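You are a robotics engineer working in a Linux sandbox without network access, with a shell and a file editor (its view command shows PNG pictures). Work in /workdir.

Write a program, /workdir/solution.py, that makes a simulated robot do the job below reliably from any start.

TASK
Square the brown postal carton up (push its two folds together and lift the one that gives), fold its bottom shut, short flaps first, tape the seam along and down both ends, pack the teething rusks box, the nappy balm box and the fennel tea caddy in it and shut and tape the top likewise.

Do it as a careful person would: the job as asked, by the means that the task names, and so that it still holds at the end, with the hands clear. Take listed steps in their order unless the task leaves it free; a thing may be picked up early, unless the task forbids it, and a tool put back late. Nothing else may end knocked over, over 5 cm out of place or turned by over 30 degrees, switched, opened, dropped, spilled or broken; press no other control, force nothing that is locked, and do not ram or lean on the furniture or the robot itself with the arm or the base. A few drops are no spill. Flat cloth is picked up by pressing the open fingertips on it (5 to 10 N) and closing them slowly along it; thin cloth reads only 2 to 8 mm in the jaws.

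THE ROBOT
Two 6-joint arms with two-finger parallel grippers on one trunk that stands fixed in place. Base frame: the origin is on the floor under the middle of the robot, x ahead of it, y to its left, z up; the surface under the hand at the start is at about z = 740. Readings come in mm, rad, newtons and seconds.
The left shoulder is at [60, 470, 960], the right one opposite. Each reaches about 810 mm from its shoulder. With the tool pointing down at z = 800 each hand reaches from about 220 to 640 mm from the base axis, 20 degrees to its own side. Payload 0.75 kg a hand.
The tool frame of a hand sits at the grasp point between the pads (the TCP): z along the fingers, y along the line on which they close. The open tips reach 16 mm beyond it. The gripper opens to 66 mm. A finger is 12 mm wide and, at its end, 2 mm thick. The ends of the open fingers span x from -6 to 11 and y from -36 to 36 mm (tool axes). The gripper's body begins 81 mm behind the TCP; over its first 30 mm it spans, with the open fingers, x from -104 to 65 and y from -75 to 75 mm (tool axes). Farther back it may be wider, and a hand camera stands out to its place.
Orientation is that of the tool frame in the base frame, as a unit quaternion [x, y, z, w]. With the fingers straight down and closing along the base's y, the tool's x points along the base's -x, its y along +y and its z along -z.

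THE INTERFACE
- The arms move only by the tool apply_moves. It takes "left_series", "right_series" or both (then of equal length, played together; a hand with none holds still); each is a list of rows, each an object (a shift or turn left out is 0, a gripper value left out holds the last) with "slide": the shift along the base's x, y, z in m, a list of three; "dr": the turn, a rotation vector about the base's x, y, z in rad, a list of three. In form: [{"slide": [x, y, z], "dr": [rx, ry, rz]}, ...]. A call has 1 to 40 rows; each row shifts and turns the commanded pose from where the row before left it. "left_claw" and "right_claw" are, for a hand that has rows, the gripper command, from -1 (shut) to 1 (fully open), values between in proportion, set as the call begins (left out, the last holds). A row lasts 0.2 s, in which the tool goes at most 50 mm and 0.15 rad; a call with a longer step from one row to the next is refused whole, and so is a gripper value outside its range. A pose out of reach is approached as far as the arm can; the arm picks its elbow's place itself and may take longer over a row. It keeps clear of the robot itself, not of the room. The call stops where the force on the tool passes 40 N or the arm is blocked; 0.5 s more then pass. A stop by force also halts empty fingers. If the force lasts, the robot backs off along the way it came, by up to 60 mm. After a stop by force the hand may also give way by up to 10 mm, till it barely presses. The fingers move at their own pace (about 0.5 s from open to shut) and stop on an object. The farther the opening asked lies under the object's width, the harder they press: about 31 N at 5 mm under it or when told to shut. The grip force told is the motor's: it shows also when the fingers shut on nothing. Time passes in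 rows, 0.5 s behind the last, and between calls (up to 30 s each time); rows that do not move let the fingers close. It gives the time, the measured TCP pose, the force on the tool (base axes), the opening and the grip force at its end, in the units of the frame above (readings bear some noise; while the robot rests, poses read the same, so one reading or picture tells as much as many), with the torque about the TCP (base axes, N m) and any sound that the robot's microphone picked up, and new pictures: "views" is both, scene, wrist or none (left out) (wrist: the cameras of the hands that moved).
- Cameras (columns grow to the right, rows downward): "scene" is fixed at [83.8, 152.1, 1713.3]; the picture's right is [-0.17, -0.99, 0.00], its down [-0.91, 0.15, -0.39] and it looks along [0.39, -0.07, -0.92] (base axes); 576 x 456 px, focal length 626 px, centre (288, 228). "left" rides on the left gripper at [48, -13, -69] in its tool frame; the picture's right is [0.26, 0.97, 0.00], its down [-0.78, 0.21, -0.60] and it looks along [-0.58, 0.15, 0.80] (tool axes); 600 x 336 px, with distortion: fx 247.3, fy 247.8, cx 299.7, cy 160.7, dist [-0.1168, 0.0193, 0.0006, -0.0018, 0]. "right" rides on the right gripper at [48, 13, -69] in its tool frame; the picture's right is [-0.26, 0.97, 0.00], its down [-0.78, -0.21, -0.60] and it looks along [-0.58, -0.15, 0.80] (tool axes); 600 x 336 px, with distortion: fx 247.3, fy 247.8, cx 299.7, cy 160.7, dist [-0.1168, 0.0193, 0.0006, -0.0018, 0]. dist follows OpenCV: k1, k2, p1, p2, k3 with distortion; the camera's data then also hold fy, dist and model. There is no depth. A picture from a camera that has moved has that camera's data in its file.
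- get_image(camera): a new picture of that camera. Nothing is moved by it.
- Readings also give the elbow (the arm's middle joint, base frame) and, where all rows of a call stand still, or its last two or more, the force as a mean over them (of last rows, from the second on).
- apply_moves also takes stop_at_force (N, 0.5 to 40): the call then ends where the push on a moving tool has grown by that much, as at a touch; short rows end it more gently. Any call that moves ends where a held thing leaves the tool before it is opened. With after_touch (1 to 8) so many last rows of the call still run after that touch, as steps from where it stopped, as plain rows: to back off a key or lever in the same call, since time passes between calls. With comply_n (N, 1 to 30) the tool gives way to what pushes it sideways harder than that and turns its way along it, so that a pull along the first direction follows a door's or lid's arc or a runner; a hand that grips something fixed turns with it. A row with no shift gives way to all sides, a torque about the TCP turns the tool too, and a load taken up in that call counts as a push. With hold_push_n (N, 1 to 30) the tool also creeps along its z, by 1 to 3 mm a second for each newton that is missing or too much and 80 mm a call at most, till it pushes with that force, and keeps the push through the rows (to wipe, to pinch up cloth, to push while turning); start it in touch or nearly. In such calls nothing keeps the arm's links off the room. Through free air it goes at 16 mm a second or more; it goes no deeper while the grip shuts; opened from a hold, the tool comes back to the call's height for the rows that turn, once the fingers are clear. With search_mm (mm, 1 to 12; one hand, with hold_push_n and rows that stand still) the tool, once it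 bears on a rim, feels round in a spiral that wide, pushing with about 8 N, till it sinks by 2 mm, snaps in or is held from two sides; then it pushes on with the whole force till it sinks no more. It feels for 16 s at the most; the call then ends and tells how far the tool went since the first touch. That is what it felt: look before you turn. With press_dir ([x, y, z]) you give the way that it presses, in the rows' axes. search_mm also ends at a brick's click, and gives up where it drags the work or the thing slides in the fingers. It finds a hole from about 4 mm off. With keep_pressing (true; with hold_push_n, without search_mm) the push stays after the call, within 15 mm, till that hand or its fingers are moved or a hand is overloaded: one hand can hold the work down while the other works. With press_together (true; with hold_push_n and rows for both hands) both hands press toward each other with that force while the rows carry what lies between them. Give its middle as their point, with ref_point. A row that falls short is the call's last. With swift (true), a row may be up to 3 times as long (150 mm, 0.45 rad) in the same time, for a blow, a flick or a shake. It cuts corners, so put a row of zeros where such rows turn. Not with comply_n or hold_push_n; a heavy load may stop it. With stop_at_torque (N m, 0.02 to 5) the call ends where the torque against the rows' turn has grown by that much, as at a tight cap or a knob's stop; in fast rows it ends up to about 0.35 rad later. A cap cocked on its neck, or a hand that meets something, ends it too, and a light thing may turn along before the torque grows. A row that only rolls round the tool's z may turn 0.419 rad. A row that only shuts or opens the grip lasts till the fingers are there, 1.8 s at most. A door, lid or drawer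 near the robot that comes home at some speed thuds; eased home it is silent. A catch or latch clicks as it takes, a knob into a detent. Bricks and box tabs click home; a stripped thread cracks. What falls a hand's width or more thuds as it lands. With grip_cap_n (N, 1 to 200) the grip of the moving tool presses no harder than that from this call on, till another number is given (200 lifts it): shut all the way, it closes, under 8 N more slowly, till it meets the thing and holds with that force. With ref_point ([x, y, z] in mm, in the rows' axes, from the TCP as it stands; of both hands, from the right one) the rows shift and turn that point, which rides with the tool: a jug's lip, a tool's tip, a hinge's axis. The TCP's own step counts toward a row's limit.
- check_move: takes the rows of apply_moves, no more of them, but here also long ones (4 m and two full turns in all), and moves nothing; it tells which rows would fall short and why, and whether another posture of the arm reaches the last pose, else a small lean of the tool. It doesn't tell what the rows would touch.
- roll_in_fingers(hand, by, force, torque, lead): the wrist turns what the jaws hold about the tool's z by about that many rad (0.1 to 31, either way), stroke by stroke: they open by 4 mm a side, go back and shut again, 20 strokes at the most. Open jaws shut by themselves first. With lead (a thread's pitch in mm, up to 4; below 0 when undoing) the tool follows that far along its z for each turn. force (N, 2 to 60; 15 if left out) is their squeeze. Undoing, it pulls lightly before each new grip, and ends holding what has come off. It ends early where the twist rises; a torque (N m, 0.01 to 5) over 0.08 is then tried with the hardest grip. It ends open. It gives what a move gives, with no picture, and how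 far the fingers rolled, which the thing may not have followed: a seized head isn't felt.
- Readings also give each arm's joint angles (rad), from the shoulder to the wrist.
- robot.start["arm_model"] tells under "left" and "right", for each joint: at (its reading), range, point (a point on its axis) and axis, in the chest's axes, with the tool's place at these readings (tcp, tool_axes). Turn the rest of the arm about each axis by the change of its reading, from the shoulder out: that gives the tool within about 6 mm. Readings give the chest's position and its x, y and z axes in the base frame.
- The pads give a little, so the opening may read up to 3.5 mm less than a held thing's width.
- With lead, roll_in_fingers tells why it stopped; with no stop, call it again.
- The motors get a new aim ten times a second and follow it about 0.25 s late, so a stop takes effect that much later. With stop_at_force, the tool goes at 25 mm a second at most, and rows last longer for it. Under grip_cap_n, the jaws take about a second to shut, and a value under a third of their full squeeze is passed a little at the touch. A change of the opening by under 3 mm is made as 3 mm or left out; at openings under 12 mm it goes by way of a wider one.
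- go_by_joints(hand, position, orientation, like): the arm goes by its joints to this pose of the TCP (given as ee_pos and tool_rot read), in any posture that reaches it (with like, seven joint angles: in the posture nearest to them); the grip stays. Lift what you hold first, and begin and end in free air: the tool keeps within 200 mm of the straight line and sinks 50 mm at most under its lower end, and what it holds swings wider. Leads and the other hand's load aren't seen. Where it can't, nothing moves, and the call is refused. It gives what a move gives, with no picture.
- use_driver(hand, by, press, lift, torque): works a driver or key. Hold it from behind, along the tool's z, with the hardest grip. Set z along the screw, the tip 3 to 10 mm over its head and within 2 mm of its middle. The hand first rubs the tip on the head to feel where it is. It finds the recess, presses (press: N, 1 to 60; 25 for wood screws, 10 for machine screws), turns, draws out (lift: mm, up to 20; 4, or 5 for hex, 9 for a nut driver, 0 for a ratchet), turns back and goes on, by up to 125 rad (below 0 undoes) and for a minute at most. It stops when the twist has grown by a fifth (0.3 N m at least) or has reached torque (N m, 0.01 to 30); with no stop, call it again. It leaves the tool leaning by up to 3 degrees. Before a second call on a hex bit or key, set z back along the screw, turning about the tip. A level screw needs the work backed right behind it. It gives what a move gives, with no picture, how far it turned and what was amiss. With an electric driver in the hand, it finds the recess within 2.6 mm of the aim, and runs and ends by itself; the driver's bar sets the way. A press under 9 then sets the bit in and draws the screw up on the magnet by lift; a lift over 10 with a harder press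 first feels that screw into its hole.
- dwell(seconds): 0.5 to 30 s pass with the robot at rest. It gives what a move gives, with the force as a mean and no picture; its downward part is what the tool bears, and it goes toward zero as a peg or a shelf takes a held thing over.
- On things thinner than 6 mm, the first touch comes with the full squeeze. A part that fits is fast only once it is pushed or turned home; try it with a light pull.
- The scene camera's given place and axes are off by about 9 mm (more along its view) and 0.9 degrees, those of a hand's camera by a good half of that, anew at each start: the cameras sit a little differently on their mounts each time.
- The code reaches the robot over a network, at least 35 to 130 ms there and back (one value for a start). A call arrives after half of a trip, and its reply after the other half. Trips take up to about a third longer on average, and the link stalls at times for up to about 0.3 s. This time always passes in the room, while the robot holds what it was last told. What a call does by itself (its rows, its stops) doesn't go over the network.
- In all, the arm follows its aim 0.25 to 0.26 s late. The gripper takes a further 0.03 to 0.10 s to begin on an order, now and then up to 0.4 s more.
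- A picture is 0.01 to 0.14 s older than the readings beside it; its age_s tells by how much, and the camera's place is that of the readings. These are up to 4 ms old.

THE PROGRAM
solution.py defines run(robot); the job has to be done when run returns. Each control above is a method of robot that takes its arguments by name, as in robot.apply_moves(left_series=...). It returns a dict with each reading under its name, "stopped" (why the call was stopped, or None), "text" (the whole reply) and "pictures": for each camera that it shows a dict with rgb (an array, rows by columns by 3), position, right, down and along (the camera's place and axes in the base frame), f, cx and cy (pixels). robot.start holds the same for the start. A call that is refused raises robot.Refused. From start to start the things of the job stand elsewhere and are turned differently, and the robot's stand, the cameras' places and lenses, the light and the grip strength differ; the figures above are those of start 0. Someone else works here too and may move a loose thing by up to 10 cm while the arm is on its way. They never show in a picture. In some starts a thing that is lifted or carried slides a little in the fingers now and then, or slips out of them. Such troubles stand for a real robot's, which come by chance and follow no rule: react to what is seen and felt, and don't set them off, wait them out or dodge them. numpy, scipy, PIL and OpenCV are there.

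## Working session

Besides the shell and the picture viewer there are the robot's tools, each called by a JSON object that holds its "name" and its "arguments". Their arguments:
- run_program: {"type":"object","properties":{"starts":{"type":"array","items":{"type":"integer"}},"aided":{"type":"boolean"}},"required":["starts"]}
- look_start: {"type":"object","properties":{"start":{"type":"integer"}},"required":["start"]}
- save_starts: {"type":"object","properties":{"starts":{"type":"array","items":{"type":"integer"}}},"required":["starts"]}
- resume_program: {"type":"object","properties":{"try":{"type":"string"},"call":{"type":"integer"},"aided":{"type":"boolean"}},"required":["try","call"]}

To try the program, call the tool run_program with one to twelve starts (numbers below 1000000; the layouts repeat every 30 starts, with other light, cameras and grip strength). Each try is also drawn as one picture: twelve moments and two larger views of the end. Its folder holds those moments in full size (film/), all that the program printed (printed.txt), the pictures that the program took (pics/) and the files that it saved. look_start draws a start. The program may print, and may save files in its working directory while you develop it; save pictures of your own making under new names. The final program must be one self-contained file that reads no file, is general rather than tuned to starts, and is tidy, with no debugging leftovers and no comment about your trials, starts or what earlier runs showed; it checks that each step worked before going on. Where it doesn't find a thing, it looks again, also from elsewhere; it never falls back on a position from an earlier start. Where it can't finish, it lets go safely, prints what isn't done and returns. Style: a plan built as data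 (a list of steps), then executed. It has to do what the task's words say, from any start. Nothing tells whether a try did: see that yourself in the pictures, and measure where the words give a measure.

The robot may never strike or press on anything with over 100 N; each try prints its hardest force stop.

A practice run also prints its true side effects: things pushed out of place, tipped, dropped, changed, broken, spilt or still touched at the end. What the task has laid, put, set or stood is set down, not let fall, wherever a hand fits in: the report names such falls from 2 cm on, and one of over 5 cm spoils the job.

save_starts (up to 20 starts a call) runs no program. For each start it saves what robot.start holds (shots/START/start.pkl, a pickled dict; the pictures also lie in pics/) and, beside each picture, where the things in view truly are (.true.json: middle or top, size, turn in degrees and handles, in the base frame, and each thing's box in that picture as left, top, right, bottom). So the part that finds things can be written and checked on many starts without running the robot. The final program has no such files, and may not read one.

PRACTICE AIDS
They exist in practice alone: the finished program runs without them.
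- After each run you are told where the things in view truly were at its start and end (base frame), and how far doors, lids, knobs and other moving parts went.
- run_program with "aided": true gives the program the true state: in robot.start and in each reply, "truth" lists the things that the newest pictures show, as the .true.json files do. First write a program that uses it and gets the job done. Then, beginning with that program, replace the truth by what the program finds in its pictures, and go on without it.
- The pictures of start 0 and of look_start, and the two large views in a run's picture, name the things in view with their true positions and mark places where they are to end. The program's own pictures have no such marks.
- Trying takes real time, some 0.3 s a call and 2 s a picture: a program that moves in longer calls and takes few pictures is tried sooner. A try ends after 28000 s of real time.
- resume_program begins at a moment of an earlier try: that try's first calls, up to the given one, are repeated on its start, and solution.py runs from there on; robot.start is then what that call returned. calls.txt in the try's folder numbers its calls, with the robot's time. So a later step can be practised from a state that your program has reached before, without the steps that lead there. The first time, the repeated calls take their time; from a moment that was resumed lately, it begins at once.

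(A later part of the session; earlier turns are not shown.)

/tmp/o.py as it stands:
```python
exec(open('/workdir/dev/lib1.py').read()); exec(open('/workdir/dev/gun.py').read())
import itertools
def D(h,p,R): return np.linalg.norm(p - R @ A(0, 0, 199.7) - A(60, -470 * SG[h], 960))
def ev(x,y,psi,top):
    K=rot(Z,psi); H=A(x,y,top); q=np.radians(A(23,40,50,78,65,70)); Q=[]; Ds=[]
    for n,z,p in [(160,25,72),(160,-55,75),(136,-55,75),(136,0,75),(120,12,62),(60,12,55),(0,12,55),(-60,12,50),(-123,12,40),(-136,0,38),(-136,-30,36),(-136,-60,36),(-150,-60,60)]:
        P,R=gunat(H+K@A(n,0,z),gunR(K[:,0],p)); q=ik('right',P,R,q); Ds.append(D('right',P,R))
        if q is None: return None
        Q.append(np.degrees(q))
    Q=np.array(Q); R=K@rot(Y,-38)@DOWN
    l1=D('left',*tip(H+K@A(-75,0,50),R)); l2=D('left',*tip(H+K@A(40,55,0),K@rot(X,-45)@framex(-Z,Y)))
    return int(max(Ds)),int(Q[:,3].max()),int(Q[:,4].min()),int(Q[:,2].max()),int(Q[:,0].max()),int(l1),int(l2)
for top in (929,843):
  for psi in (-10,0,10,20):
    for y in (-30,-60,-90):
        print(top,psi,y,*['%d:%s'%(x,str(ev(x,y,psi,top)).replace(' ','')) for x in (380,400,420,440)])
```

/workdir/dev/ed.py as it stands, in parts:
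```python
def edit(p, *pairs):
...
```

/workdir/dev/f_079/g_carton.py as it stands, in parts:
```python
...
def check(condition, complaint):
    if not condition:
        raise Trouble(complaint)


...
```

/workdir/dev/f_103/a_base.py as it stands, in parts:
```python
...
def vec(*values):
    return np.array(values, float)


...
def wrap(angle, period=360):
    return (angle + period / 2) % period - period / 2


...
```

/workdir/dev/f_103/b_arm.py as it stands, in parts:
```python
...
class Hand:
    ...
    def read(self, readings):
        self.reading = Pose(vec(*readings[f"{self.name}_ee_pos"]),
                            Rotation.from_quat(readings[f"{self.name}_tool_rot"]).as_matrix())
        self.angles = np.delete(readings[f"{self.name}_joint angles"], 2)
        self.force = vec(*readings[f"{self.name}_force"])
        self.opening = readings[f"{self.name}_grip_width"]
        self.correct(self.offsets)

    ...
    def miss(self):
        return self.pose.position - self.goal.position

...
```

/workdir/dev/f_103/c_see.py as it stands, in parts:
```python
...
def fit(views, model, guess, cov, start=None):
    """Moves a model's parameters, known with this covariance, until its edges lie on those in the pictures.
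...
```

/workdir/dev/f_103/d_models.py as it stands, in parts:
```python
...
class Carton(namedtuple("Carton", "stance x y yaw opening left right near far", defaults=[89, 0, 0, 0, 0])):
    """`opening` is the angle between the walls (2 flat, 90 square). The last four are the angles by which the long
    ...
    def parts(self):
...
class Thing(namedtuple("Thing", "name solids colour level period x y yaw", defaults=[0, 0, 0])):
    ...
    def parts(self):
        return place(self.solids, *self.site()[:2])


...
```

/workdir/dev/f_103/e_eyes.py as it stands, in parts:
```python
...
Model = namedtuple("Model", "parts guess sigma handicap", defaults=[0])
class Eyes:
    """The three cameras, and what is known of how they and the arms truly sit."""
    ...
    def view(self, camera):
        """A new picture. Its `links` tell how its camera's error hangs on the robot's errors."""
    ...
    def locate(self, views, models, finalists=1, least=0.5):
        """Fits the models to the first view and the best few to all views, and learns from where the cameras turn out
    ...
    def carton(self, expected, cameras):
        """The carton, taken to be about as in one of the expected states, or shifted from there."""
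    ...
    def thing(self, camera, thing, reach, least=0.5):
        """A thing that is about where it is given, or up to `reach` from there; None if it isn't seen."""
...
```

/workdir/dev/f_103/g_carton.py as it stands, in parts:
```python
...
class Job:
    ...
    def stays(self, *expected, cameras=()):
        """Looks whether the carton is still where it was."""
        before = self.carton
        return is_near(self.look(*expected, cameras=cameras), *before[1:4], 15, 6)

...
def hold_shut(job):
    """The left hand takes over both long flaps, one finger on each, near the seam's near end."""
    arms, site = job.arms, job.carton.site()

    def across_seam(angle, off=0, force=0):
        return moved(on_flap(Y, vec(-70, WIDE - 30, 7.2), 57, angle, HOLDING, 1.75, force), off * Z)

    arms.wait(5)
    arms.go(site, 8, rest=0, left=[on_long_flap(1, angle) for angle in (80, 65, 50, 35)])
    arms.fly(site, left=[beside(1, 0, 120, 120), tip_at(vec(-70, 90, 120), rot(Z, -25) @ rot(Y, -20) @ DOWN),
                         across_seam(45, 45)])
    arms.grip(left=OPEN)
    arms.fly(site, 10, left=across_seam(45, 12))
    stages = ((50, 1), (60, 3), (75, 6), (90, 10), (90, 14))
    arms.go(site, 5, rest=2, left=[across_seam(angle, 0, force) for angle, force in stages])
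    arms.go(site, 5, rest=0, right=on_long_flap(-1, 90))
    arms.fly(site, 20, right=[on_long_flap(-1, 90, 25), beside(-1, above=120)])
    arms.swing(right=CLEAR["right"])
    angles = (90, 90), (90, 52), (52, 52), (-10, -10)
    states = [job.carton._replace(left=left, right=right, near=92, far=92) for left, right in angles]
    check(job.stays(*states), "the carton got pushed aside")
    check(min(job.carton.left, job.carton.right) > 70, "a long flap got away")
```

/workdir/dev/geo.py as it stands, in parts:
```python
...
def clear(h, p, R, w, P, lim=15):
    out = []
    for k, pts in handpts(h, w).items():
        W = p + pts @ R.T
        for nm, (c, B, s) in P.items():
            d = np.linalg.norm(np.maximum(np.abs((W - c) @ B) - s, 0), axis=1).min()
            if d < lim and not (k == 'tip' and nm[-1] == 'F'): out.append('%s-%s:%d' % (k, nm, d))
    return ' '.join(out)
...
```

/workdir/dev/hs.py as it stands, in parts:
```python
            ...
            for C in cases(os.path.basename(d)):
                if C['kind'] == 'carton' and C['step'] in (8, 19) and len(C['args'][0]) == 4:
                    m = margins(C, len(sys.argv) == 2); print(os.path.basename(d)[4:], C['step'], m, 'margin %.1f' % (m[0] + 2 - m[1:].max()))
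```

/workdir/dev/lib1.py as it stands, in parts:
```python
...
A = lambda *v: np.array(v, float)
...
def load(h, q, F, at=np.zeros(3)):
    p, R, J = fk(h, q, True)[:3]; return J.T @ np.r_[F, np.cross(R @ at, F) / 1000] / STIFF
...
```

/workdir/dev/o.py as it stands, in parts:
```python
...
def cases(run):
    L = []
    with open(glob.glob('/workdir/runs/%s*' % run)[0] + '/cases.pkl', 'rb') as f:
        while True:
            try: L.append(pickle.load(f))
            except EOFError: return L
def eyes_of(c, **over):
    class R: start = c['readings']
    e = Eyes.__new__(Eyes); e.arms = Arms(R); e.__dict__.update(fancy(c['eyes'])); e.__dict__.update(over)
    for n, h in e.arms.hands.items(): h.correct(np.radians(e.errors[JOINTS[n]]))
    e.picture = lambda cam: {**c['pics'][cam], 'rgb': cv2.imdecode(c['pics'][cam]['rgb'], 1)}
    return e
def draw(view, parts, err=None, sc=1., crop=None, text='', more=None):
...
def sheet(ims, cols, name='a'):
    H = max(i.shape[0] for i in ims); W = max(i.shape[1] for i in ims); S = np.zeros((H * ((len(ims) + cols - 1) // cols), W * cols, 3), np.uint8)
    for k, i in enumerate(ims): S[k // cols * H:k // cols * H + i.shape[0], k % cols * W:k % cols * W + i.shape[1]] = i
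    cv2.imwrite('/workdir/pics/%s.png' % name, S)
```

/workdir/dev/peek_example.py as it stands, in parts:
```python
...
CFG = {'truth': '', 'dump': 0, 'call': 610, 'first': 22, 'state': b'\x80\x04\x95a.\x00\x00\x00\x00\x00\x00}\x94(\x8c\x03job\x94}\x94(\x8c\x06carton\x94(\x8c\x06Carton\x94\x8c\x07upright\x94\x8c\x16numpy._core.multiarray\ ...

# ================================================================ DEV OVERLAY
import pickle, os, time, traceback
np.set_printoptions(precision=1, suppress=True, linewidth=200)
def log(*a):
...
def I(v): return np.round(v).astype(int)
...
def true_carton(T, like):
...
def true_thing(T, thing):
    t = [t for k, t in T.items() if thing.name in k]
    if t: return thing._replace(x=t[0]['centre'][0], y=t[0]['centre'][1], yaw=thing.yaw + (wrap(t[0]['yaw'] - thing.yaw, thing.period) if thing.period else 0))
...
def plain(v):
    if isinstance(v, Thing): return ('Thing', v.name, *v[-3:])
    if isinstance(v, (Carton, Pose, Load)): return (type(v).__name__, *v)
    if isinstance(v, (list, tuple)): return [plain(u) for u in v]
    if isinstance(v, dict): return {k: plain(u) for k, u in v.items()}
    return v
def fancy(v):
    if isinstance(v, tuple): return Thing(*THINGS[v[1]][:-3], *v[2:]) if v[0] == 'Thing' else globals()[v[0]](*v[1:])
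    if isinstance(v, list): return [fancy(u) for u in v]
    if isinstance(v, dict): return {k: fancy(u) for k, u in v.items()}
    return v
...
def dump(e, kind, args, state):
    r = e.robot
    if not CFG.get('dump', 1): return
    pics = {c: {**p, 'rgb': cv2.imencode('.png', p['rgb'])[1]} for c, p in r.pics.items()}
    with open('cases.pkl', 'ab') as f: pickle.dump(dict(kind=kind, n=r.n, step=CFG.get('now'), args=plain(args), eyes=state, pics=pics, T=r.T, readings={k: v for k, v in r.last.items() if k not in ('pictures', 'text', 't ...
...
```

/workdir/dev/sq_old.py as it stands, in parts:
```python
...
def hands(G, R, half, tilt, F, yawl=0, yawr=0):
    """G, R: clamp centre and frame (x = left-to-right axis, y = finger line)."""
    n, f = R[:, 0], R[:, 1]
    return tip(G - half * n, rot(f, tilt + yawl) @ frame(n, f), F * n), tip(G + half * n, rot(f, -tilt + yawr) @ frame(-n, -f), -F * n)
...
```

View /workdir/pics/a.png

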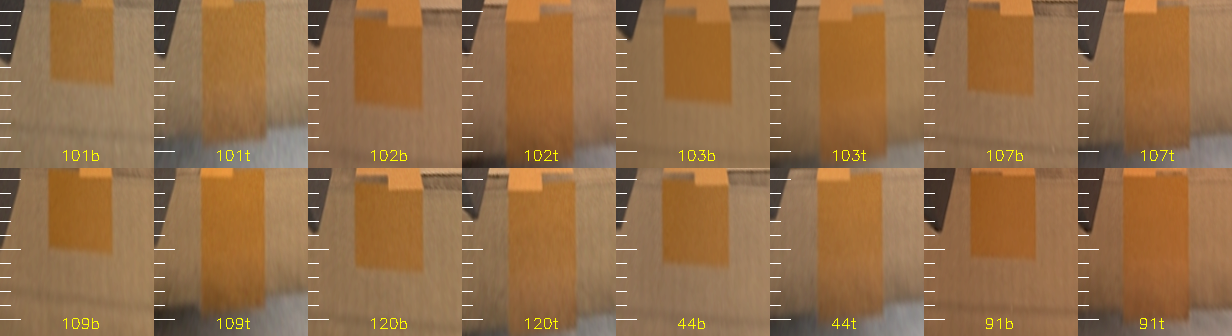

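```bash
cd /workdir; python3 - <<'E'
exec(open('/workdir/dev/o.py').read())
for C in cases('104_start121'): print(C['kind'], C['step'], len(C['args'][0]))
E
sed -n '105,$p' dev/ov.py | cut -c1-240
```

```text
carton hold_shut 4
Squaring.span = s_span
_tgo = Taping.go
def t_go(s, *W, **kw):
    r = _tgo(s, *W, **kw); c, t = CFG['gun']; R = s.arms.robot; site = s.site(); loc = lambda g: site.axes.T @ (g.position + g.axes @ ROLLER - site.position); w = W[-1]
    tc = true_carton(R.T, s.job.carton); pit = lambda g: np.degrees(np.arctan2(-g.axes[2, 0], g.axes[:, 0] @ site.axes[:, 0])); est = loc(c)
    if tc and t: site = moved(tc.site(), 5.25 * Z)
    log(R.n, 'T', I(w[:3]), w[3] if len(w) > 3 else '', '>', *((I(loc(t)), 'p%.0f' % pit(t), 'e', I(est - loc(t))) if t else (I(est), 'p%.0f' % pit(c))), 'M%.1f' % R.last['right_ft_torque'][1], 'w%.0f' % s.arms.right.opening, 'D%d' % np.lin
    return r
Taping.go = t_go
LIM = vec([-3.05, 3.05], [-1.81, 1.22], [0.035, 3.1], [-3.05, 3.05], [-1.83, 2.19], [-3.05, 3.05])
_aims = Hand.aims
def h_aims(h, poses):
    q = h.joints
    for p in [h.goal] + poses:
        q1 = inverse(h.name, p, q)
        if (q1 < LIM[:, 0]).any() or (q1 > LIM[:, 1]).any() or np.abs(q1 - q).max() > .6 or q1[2] < .3: log('!! joints', h.name, I(p.position), I(np.degrees(q)), I(np.degrees(q1))); break
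        q = q1
    return _aims(h, poses)
Hand.aims = h_aims
_go = Arms.go
def a_go(a, *args, **kw):
    if CFG.get('boom') and a.robot.n >= CFG['boom']: CFG['boom'] = None; CFG['boomed'] = 8; raise Trouble('injected')
    _go(a, *args, **kw)
    if CFG.get('snap') and (CFG.get('boomed', 0) > 0 or 1 < CFG['snap'] <= a.robot.n):
        CFG['boomed'] = CFG.get('boomed', 0) - 1; a.robot.get_image(camera='scene'); log(a.robot.n, 'snap', fmt(true_carton(a.robot.T, Carton('lying', 0, 0, 0))), I(a.left.tip), I(a.right.tip))
    with open('moves.txt', 'a') as f:
        for n, h in a.hands.items():
            if n in kw: f.write(' '.join(('%d %s %s e%s %.1f F%s w%.1f' % (a.robot.n, n[0], I(h.tip), h.pose.position - h.goal.position, np.degrees(np.linalg.norm(to_rotvec(h.pose.axes @ h.goal.axes.T))), I(h.force), h.opening)).split()).re
Arms.go = a_go
_job = Job.__init__
def j_init(job, robot):
    if 'state' not in CFG: return _job(job, robot)
    S = pickle.loads(CFG['state'])
    if 'left_ee_pos' not in robot.start: robot.start = robot.last = {**robot.start, **S['readings']}
    _job(job, robot)
    job.__dict__.update(fancy(S['job'])); job.eyes.__dict__.update(fancy(S['eyes']))
    for n, h in job.arms.hands.items(): h.__dict__.update(fancy(S[n]))
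Job.__init__ = j_init
def logged(i, step):
    def action(job, *a):
        r = job.arms.robot; CFG['now'] = step.action.__name__
        S = dict(job=plain({k: v for k, v in job.__dict__.items() if k not in ('arms', 'eyes', 'put_back', 'carried', 'mishaps')}), eyes=eye_state(job.eyes), readings={k: v for k, v in r.last.items() if k not in ('pictures', 'text', 'truth'
        with open('steps.pkl', 'ab') as f: pickle.dump((r.n, i, pickle.dumps(S)), f)
        log('=====', i, step.action.__name__, 'call', r.n, 't%d' % r.last['time_s'])
        if i > CFG.get('until', 99): raise SystemError('until')
        F = CFG.setdefault('faults', next((k[1] for k in CFG.get('fault', []) if np.linalg.norm(np.r_[r.start['left_ee_pos'], r.start['right_ee_pos']] - k[0]) < 3), CFG.get('everywhere', {})))
        CFG['boom'] = r.n + F.pop(i) if i in F else None
        try: return step.action(job, *a)
        except Trouble as x:
            log('TROUBLE', x); CFG['boom'] = None
            if CFG.get('halt'): raise SystemError('halt')
            raise
    return step._replace(action=action)
PLAN[:] = [logged(i, s) if i >= CFG.get('first', 0) else s._replace(action=lambda *a: None, place=None) for i, s in enumerate(PLAN)]
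_run = run
def run(robot):
    try: _run(Rec(robot)); log('===== END')
    except Exception as x: log('FAILED', repr(x), [(f.name, f.lineno) for f in traceback.extract_tb(x.__traceback__)[-4:]])
```

```bash
cd /workdir; sed -i "s/C\['step'\] in (8, 19)/C['step'] == 'hold_shut'/; s/C\['step'\], m,/C['n'], m,/" dev/hs.py; python3 dev/hs.py 104; python3 dev/hs.py 096 102 095 | awk '{print $1,$2,$NF}' | sed 's/start//' | tr '\n' ';'
```

```text
start121 442 [14.3 13.6 16.6  4.9] margin -0.3
103 146 6.2;103 442 3.7;104 145 6.8;104 441 6.3;105 145 6.4;105 437 4.6;106 146 6.1;106 438 3.9;107 147 7.2;107 475 4.0;108 149 4.9;108 442 0.8;109 142 5.2;109 446 1.7;116 145 6.8;116 437 4.4;117 148 5.9;117 440 4.6;118 145 5.6;118 437 1.8;119 143 9.4;119 443 4.6;120 150 6.4;120 446 3.9;101 147 7.1;101 443 8.6;102 144 5.7;102 460 2.7;103 146 5.1;103 454 3.1;107 147 7.0;107 447 3.9;109 144 5.6;109 452 1.8;120 150 6.5;120 450 3.8;44 143 7.7;44 459 3.8;91 148 6.7;91 453 4.0;100 144 7.4;100 436 4.5;101 145 6.1;101 466 8.7;102 144 5.7;102 456 2.8;91 144 6.6;91 445 4.1;92 149 7.5;92 441 7.1;93 212 6.0;93 505 3.4;94 144 6.5;94 440 3.7;95 150 1.1;95 478 1.6;96 144 5.7;96 440 3.3;97 143 -0.1;97 443 3.0;98 147 6.3;98 448 2.9;99 148 8.4;99 450 4.6;
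```

View /workdir/pics/a.png

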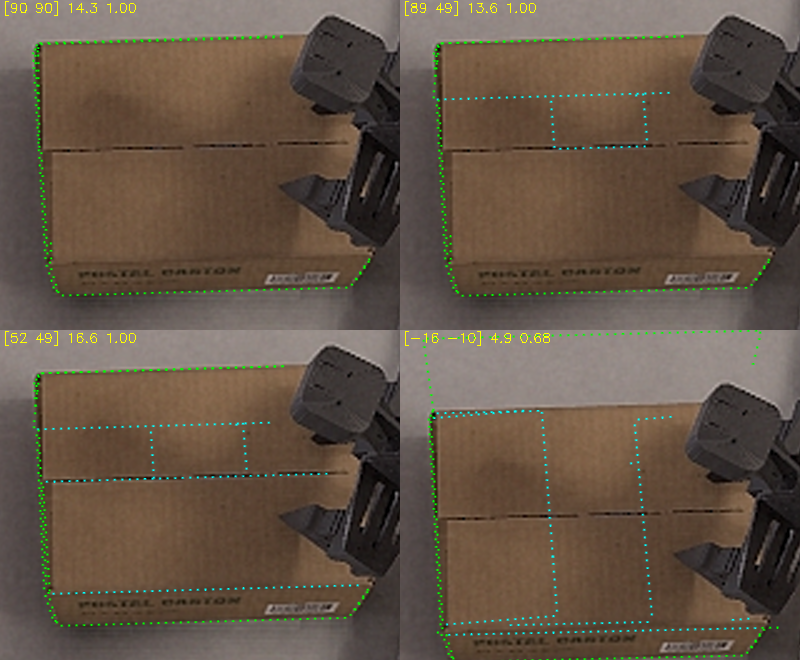

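```bash
cd /workdir; cat > dev/hs2.py <<'E'
exec(open('/workdir/dev/o.py').read())
def margins(C, H, show=False):
    C = dict(C, pics={**C['pics'], 'left': H['pics']['left']})
    e = eyes_of(C); exp, cams = fancy(C['args']); V = [e.view('scene'), e.view('left')]; out = []; ims = []
    for c in exp:
        shut = min(c.left, c.right) > 80
        sig = np.r_[[15, 15, 4, 2] + [0 if shut else 8] * 4]
        links = np.vstack([np.zeros((8, 30))] + [v.links for v in V]); cov = links @ e.cov @ links.T + np.diag(np.hstack([sig] + [v.doubt for v in V]) ** 2)
        P = lambda x: Carton(c.stance, *x[:8]).parts(); g = np.r_[c[1:], np.zeros(12)]
        f = fit({8: V[0]}, P, g, cov); f = fit({14: V[1]}, P, f.x, f.cov); f = fit({8: V[0], 14: V[1]}, P, g, cov, f.x)
        out.append(f.score); ims.append(draw(V[1], P(f.x), f.x[14:20], 1, None, '%s %.1f %.2f' % (I(f.x[4:6]), f.score, f.found[1])))
    if show: sheet(ims, 2)
    return np.array(out)
for a in sys.argv[1:]:
    for d in sorted(glob.glob('/workdir/runs/%s*' % a)):
        L = cases(os.path.basename(d))
        for k, C in enumerate(L):
            if C['kind'] == 'carton' and C['step'] == 'hold_shut' and len(C['args'][0]) == 4:
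                H = next((h for h in L[k:] if h['kind'] == 'held'), None)
                if H: m = margins(C, H, len(sys.argv) == 2); print(os.path.basename(d)[9:], C['n'], m, 'margin %.1f' % (m[0] + 2 - m[1:].max()))
E
python3 dev/hs2.py 096 102 095 | awk '{print $1,$2,$NF}' | tr '\n' ';'; python3 dev/hs2.py 096_start108
```

```text
103 146 17.2;103 442 7.1;104 145 17.5;104 441 14.9;105 145 13.9;105 437 13.0;106 146 16.0;106 438 10.3;107 147 15.2;107 475 12.8;108 149 13.9;108 442 11.4;109 142 16.7;109 446 11.7;116 145 15.2;116 437 16.0;117 148 12.6;117 440 13.5;118 145 15.0;118 437 12.5;119 143 13.1;119 443 11.7;120 150 14.0;120 446 14.4;101 147 15.5;101 443 10.9;102 144 11.1;102 460 14.1;103 146 16.2;103 454 8.2;107 147 13.8;107 447 10.8;109 144 15.2;109 452 11.5;120 150 12.2;120 450 14.3;44 143 18.0;44 459 9.3;91 148 15.0;91 453 12.9;100 144 14.7;100 436 11.8;101 145 12.9;101 466 10.7;102 144 11.3;102 456 13.3;91 144 15.6;91 445 13.0;92 149 16.9;92 441 17.7;93 212 14.2;93 505 9.0;94 144 18.0;94 440 8.1;95 150 9.1;95 478 11.4;96 144 15.1;96 440 11.2;97 143 7.0;97 443 10.7;98 147 14.1;98 448 9.1;99 148 18.0;99 450 16.0;108 149 [21.3  9.4  0.8 -7.4] margin 13.9
108 442 [16.   5.4  6.6 -2.8] margin 11.4
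```

View /workdir/pics/a.png

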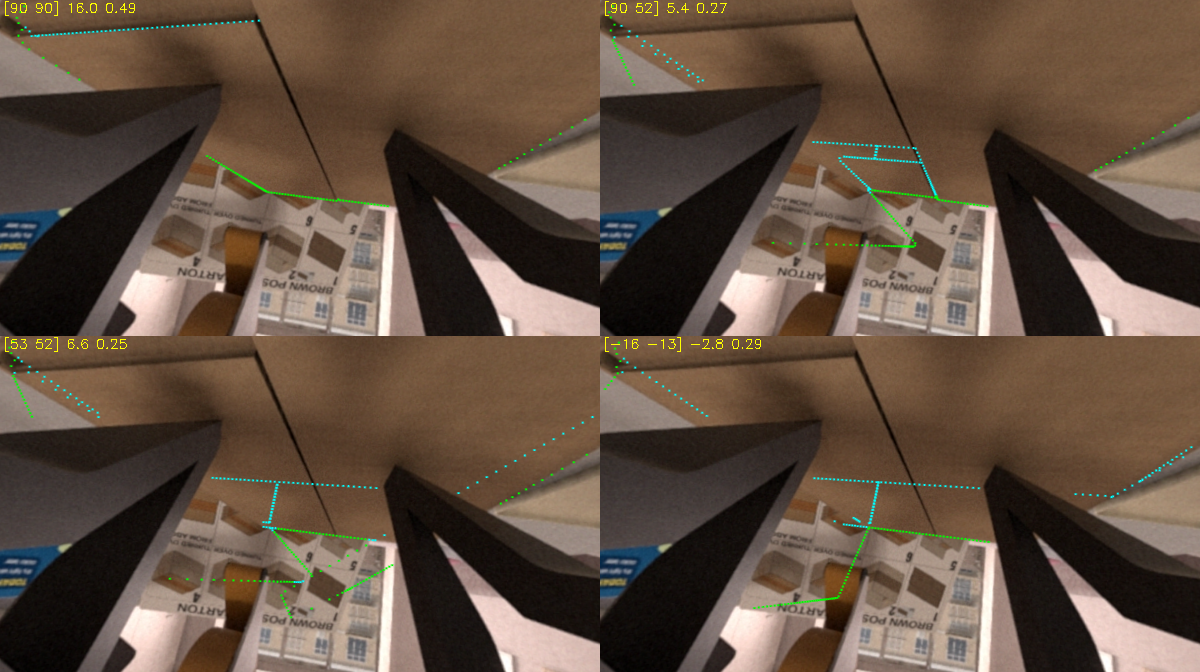

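```bash
cd /workdir; python3 - <<'E'
exec(open('dev/ed.py').read())
edit('dev/f/g_carton.py', 'check(job.stays(*states), "the carton got pushed aside")', 'check(job.stays(*states, cameras=["left"]), "the carton got pushed aside")')
E
cat dev/ed.py | head -20; grep -n "cameras=\[" dev/f/g_carton.py
cat > dev/aud.py <<'E'
# replay carton looks: found share, margin to the best fit that is really different
exec(open('/workdir/dev/o.py').read())
REC = []
_fit = fit
def fit(views, model, guess, cov, start=None):
    f = _fit(views, model, guess, cov, start); REC.append((len(views), model, f)); return f
_loc = Eyes.locate
def loc(e, views, models, finalists=1, least=0.5):
    REC.clear(); r = _loc(e, views, models, finalists, least)
    last = {}
    for n, m, f in REC: last[[k for k, M in enumerate(models) if M.parts is m][0]] = (n, f)
    F = {k: f for k, (n, f) in last.items() if n == len(views)}
    mer = {k: f.score - models[k].handicap for k, f in F.items()}; b = max(mer, key=mer.get)
    G['fits'] = (b, F, mer, len(views)); return r
Eyes.locate = loc; G = {}
out = []
for a in sys.argv[2:]:
    for d in sorted(glob.glob('/workdir/runs/%s*' % a)):
        for C in cases(os.path.basename(d)):
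            if C['kind'] not in ('carton', 'thing'): continue
            e = eyes_of(C); A = fancy(C['args'])
            try: c = e.carton(*A) if C['kind'] == 'carton' else e.thing(*A, least=0.38 if A[2] < 200 else .5)
            except Trouble: c = None
            b, F, mer, nv = G['fits']; x = F[b].x
            tol = vec(12, 12, 5, 10, 15, 15, 15, 15) if C['kind'] == 'carton' else vec(10, 10, 10)
            dif = lambda y: np.r_[y[:2] - x[:2], wrap(y[2] - x[2], 180), y[3:len(tol)] - x[3:len(tol)]]
            oth = [mer[k] for k in F if (np.abs(dif(F[k].x)) > tol).any()]
            t = (true_carton(C['T'], c or A[0][0]) if C['kind'] == 'carton' else true_thing(C['T'], A[1]))
            out.append(dict(run=os.path.basename(d), n=C['n'], step=C['step'], kind=C['kind'], name=A[1].name[:8] if C['kind'] == 'thing' else A[0][0].stance, nv=nv, found=np.sort(F[b].found)[nv // 2], margin=mer[b] - max(oth) if oth else 99, est=plain(c), true=plain(t), reach=A[2] if C['kind'] == 'thing' else len(A[0])))
        pickle.dump(out, open('/workdir/dev/aud_%s.pkl' % sys.argv[1], 'wb'))
E
(OMP_NUM_THREADS=1 python3 dev/aud.py a 096 102_start10 > /tmp/a.log 2>&1 &) ; OMP_NUM_THREADS=1 timeout 560 python3 dev/aud.py b 095 102_start44 102_start91; cat /tmp/a.log
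```

```text
def edit(p, *pairs):
    p='/workdir/dev/f/'+p if '/' not in p else p; s=open(p).read()
    for a,b in zip(pairs[::2],pairs[1::2]):
        if isinstance(a,tuple):
            i=s.index(a[0]); j=s.index(a[1],i) if a[1] else len(s); s=s[:i]+b+s[j:]
        else:
            assert s.count(a)==1,(p,a,s.count(a)); s=s.replace(a,b)
    open(p,'w').write(s)
581:    check(job.stays(*states, cameras=["left"]), "the carton got pushed aside")
```

```bash
cd /workdir; sleep 200; pgrep -f aud.py; cat > dev/aud2.py <<'E'
import pickle, numpy as np, collections, sys
L = sum((pickle.load(open('/workdir/dev/aud_%s.pkl' % k, 'rb')) for k in sys.argv[1:]), [])
print(len(L), len({l['run'] for l in L}))
G = collections.defaultdict(list)
for l in L: G[(l['step'], l['name'], l['nv'], l['reach'])].append(l)
for k, g in G.items():
    f = sorted((l['found'], l['run'][9:], l['n']) for l in g); m = sorted((l['margin'], l['run'][9:], l['n']) for l in g)
    E = [np.array(l['est'][2:], float) - np.array(l['true'][2:], float) for l in g if l['est'] and l['true']]
    E = np.nan_to_num(np.abs(E)).max(0).round().astype(int) if E else ''
    print(k[0][:16], *k[1:], 'n%d' % len(g), 'found %.2f(%s/%d) %.2f' % (*f[0], f[min(2, len(f) - 1)][0]), 'marg %.1f(%s/%d) %.1f' % (*m[0], m[min(2, len(m) - 1)][0]), ' '.join(map(str, E)), 'unseen %d' % sum(not l['est'] for l in g) if any(not l['est'] for l in g) else '')
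E
python3 dev/aud2.py a b
```

```text
1679 31
survey lying 1 1 n31 found 0.94(100/5) 0.99 marg 0.1(94/5) 0.8 38 23 2 0 0 0 0 0 
survey lying 3 1 n69 found 0.93(120/9) 0.94 marg 99.0(100/9) 99.0 17 8 2 0 0 0 0 0 
drag_into_reach lying 3 1 n32 found 0.88(117/22) 0.92 marg 99.0(100/18) 99.0 9 9 1 0 0 0 0 0 
drag_into_reach lying 1 1 n32 found 0.91(102/28) 0.95 marg 99.0(100/28) 99.0 12 9 2 0 0 0 0 0 
square_up lying 3 1 n32 found 0.92(97/33) 0.93 marg 99.0(100/33) 99.0 9 7 1 1 0 0 0 0 
square_up lying 1 2 n31 found 0.94(92/77) 0.97 marg 8.8(102/72) 10.1 11 14 1 4 0 0 0 0 
stand_up lying 3 1 n31 found 0.81(103/80) 0.83 marg 99.0(100/78) 99.0 9 8 1 1 0 0 0 0 
stand_up inverted 1 1 n31 found 0.77(117/91) 0.80 marg 99.0(100/87) 99.0 8 7 1 1 4 3 4 3 
spread_long_flap inverted 3 1 n31 found 0.83(105/94) 0.88 marg 99.0(100/93) 99.0 8 6 1 1 3 2 4 4 
spread_long_flap inverted 1 1 n31 found 0.76(96/101) 0.84 marg 99.0(100/101) 99.0 13 7 1 1 3 3 4 4 
fold_bottom_shor inverted 3 1 n62 found 0.65(93/175) 0.76 marg 99.0(100/107) 99.0 9 6 1 1 3 4 3 3 
slide inverted 3 1 n31 found 0.84(120/127) 0.85 marg 99.0(100/121) 99.0 9 6 1 1 2 1 9 3 
slide inverted 1 1 n31 found 0.86(98/130) 0.87 marg 27.9(101/130) 99.0 9 8 1 2 3 4 12 5 
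fold_bottom_long inverted 3 1 n31 found 0.78(109/132) 0.81 marg 99.0(100/132) 99.0 9 7 1 1 2 1 19 7 
hold_shut inverted 1 4 n31 found 0.96(99/148) 0.97 marg 0.1(97/143) 4.9 9 7 1 1 2 24 9 8 
tape_seam tape gun 1 220 n66 found 0.67(95/153) 0.69 marg 4.6(99/153) 5.5 12 6 1 
tape_seam tape gun 1 110 n76 found 0.58(105/444) 0.62 marg 7.0(109/149) 8.1 11 7 1 
tape_seam inverted 1 1 n31 found 0.90(108/277) 0.93 marg 99.0(100/271) 99.0 11 8 1 1 1 1 9 10 
tip_over inverted 3 1 n32 found 0.55(101/308) 0.56 marg 99.0(100/278) 99.0 11 6 1 1 7 8 9 10 
tip_over on end 1 1 n31 found 0.80(99/291) 0.80 marg 99.0(100/285) 99.0 9 11 1 2 6 7 3 7 
set_upright on end 3 1 n31 found 0.64(109/308) 0.73 marg 99.0(100/292) 99.0 8 13 2 2 4 9 5 4 
set_upright upright 1 1 n31 found 0.86(92/308) 0.93 marg 9.5(102/327) 99.0 11 9 1 1 2 4 3 2 
pack teething 1 220 n31 found 0.81(94/310) 0.95 marg 2.6(103/312) 5.5 19 7 2 
pack teething 1 110 n38 found 0.87(109/326) 0.93 marg 99.0(101/315) 99.0 10 8 1 
pack upright 1 1 n186 found 0.85(92/346) 0.89 marg 8.4(102/390) 9.0 11 9 1 2 6 4 3 3 
pack nappy ba 1 220 n35 found 0.59(95/372) 0.76 marg 2.6(99/336) 4.6 15 6 1 
pack nappy ba 1 110 n40 found 0.98(103/350) 1.00 marg 5.8(120/342) 7.6 11 6 1 
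pack fennel t 1 220 n32 found 0.83(97/361) 0.83 marg 6.3(103/360) 6.8 16 8 0 
pack fennel t 1 110 n38 found 0.58(107/369) 0.63 marg 99.0(101/363) 99.0 12 7 0 
slide upright 3 1 n62 found 0.90(105/408) 0.92 marg 99.0(100/381) 99.0 9 6 1 0 1 1 2 3 
slide upright 1 1 n62 found 0.87(92/418) 0.94 marg 16.9(101/443) 99.0 10 7 1 1 3 3 4 4 
fold_top_short_f upright 3 1 n31 found 0.79(102/412) 0.82 marg 99.0(100/392) 99.0 9 8 2 2 6 7 4 2 
fold_top_short_f upright 3 3 n31 found 0.96(97/408) 0.97 marg 2.5(97/408) 5.3 9 7 1 0 2 2 3 3 
fold_top_long_fl upright 3 1 n31 found 0.90(92/423) 0.94 marg 99.0(100/418) 99.0 9 5 1 0 1 1 2 2 
hold_shut upright 1 4 n31 found 0.96(92/441) 0.98 marg 0.8(108/442) 1.7 9 5 1 1 0 0 2 5 
tape_seam upright 1 1 n31 found 0.91(93/633) 0.92 marg 99.0(100/563) 99.0 9 8 1 1 1 0 2 5 
tidy_gun tape gun 1 220 n19 found 0.72(109/589) 0.76 marg 6.9(101/578) 7.6 10 9 1 
pack upright 3 6 n2 found 0.95(95/357) 0.99 marg 23.0(107/354) 45.6 5 4 0 0 1 3 0 0 
pack upright 3 5 n8 found 0.95(95/369) 0.96 marg 9.6(95/366) 14.1 5 5 0 0 1 3 1 0 
tape_seam tape gun 1 25 n50 found 0.46(99/459) 0.62 marg 13.4(93/217) 14.7 10 4 1 
pack teething 1 25 n24 found 0.87(97/309) 0.93 marg 99.0(100/308) 99.0 10 8 1 
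pack nappy ba 1 25 n30 found 0.85(98/338) 1.00 marg 6.3(98/344) 14.9 11 5 1 
pack fennel t 1 25 n26 found 0.43(97/357) 0.61 marg 99.0(100/356) 99.0 11 6 0 
tip_over inverted 3 11 n1 found 0.92(101/290) 0.92 marg 17.0(101/290) 17.0 1 3 0 0 2 2 3 5 
tip_over inverted 3 5 n4 found 0.93(101/302) 0.94 marg 2.6(101/296) 8.2 0 5 0 1 10 8 2 5 
square_up lying 3 13 n1 found 0.95(93/81) 0.95 marg 54.4(93/81) 54.4 7 1 1 0 0 0 0 0 
```

```bash
cd /workdir; python3 - <<'E'
import pickle, numpy as np
L = sum((pickle.load(open('/workdir/dev/aud_%s.pkl' % k, 'rb')) for k in 'ab'), [])
for st in ('tip_over', 'set_upright', 'fold_bottom_short_flaps'):
    print(st, [(round(l['found'] * 100), l['run'][9:]) for l in sorted(L, key=lambda l: l['found']) if l['step'] == st and l['nv'] == 3][:14])
exec(open('/workdir/dev/o.py').read())
ims = []
for run in ('102_start101', '096_start109'):
  for C in cases(run):
    if C['kind'] == 'carton' and C['step'] == ('tip_over' if '101' in run else 'set_upright') and len(C['args'][1]) == 2:
        e = eyes_of(C); exp, cams = fancy(C['args']); V = [e.view(c) for c in ('scene', 'left', 'right')]
        c = exp[0]; shut = min(c.left, c.right) > 80
        i, x = e.locate(V, [Model(lambda x: Carton(c.stance, *x[:8]).parts(), c[1:], [15, 15, 4, 2] + [0 if shut else 8] * 4)])
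        for k in (1, 2): ims.append(draw(V[k], Carton(c.stance, *x[:8]).parts(), x[8 + 6 * k:14 + 6 * k], 1, None, run))
sheet(ims, 2)
E
```

```text
tip_over [(55, '101'), (55, '94'), (56, '100'), (64, '92'), (68, '98'), (70, '97'), (71, '91'), (74, '99'), (74, '101'), (82, '120'), (82, '102'), (82, '107'), (83, '109'), (83, '108')]
set_upright [(64, '109'), (71, '94'), (73, '93'), (76, '108'), (78, '100'), (78, '103'), (78, '102'), (79, '105'), (79, '97'), (80, '117'), (80, '44'), (80, '107'), (82, '104'), (82, '99')]
fold_bottom_short_flaps [(65, '93'), (76, '109'), (76, '109'), (77, '119'), (77, '117'), (80, '100'), (80, '96'), (81, '105'), (81, '102'), (82, '92'), (83, '109'), (83, '106'), (83, '103'), (83, '102')]
```

View /workdir/pics/a.png

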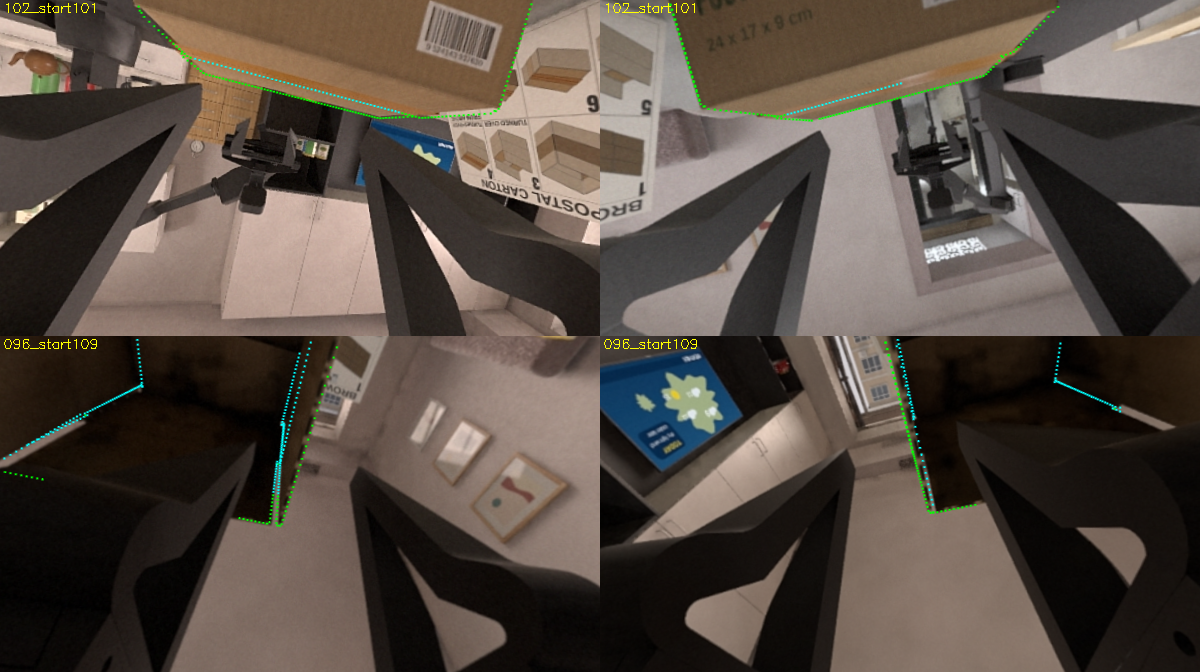

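```bash
cd /workdir; python3 - <<'E'
s = open('dev/ov.py').read()
s = s.replace("_run = run\n", '''_check = check
def check(condition, complaint):
    j = CFG.get('job')
    if j:
        with open('checks.txt', 'a') as f: f.write('%s|%s|%d|%s\\n' % (CFG.get('now'), complaint, bool(condition), ' '.join('%.1f' % v for v in [np.linalg.norm(h.miss()) for h in j.arms.hands.values()] + [h.opening for h in j.arms.hands.values()] + list(j.carton[4:]))))
    _check(condition, complaint)
_job2 = Job.__init__
def j_init2(job, robot): _job2(job, robot); CFG['job'] = job
Job.__init__ = j_init2
_run = run
''')
open('dev/ov.py', 'w').write(s)
E
dev/B
```

```text
(no output)
```

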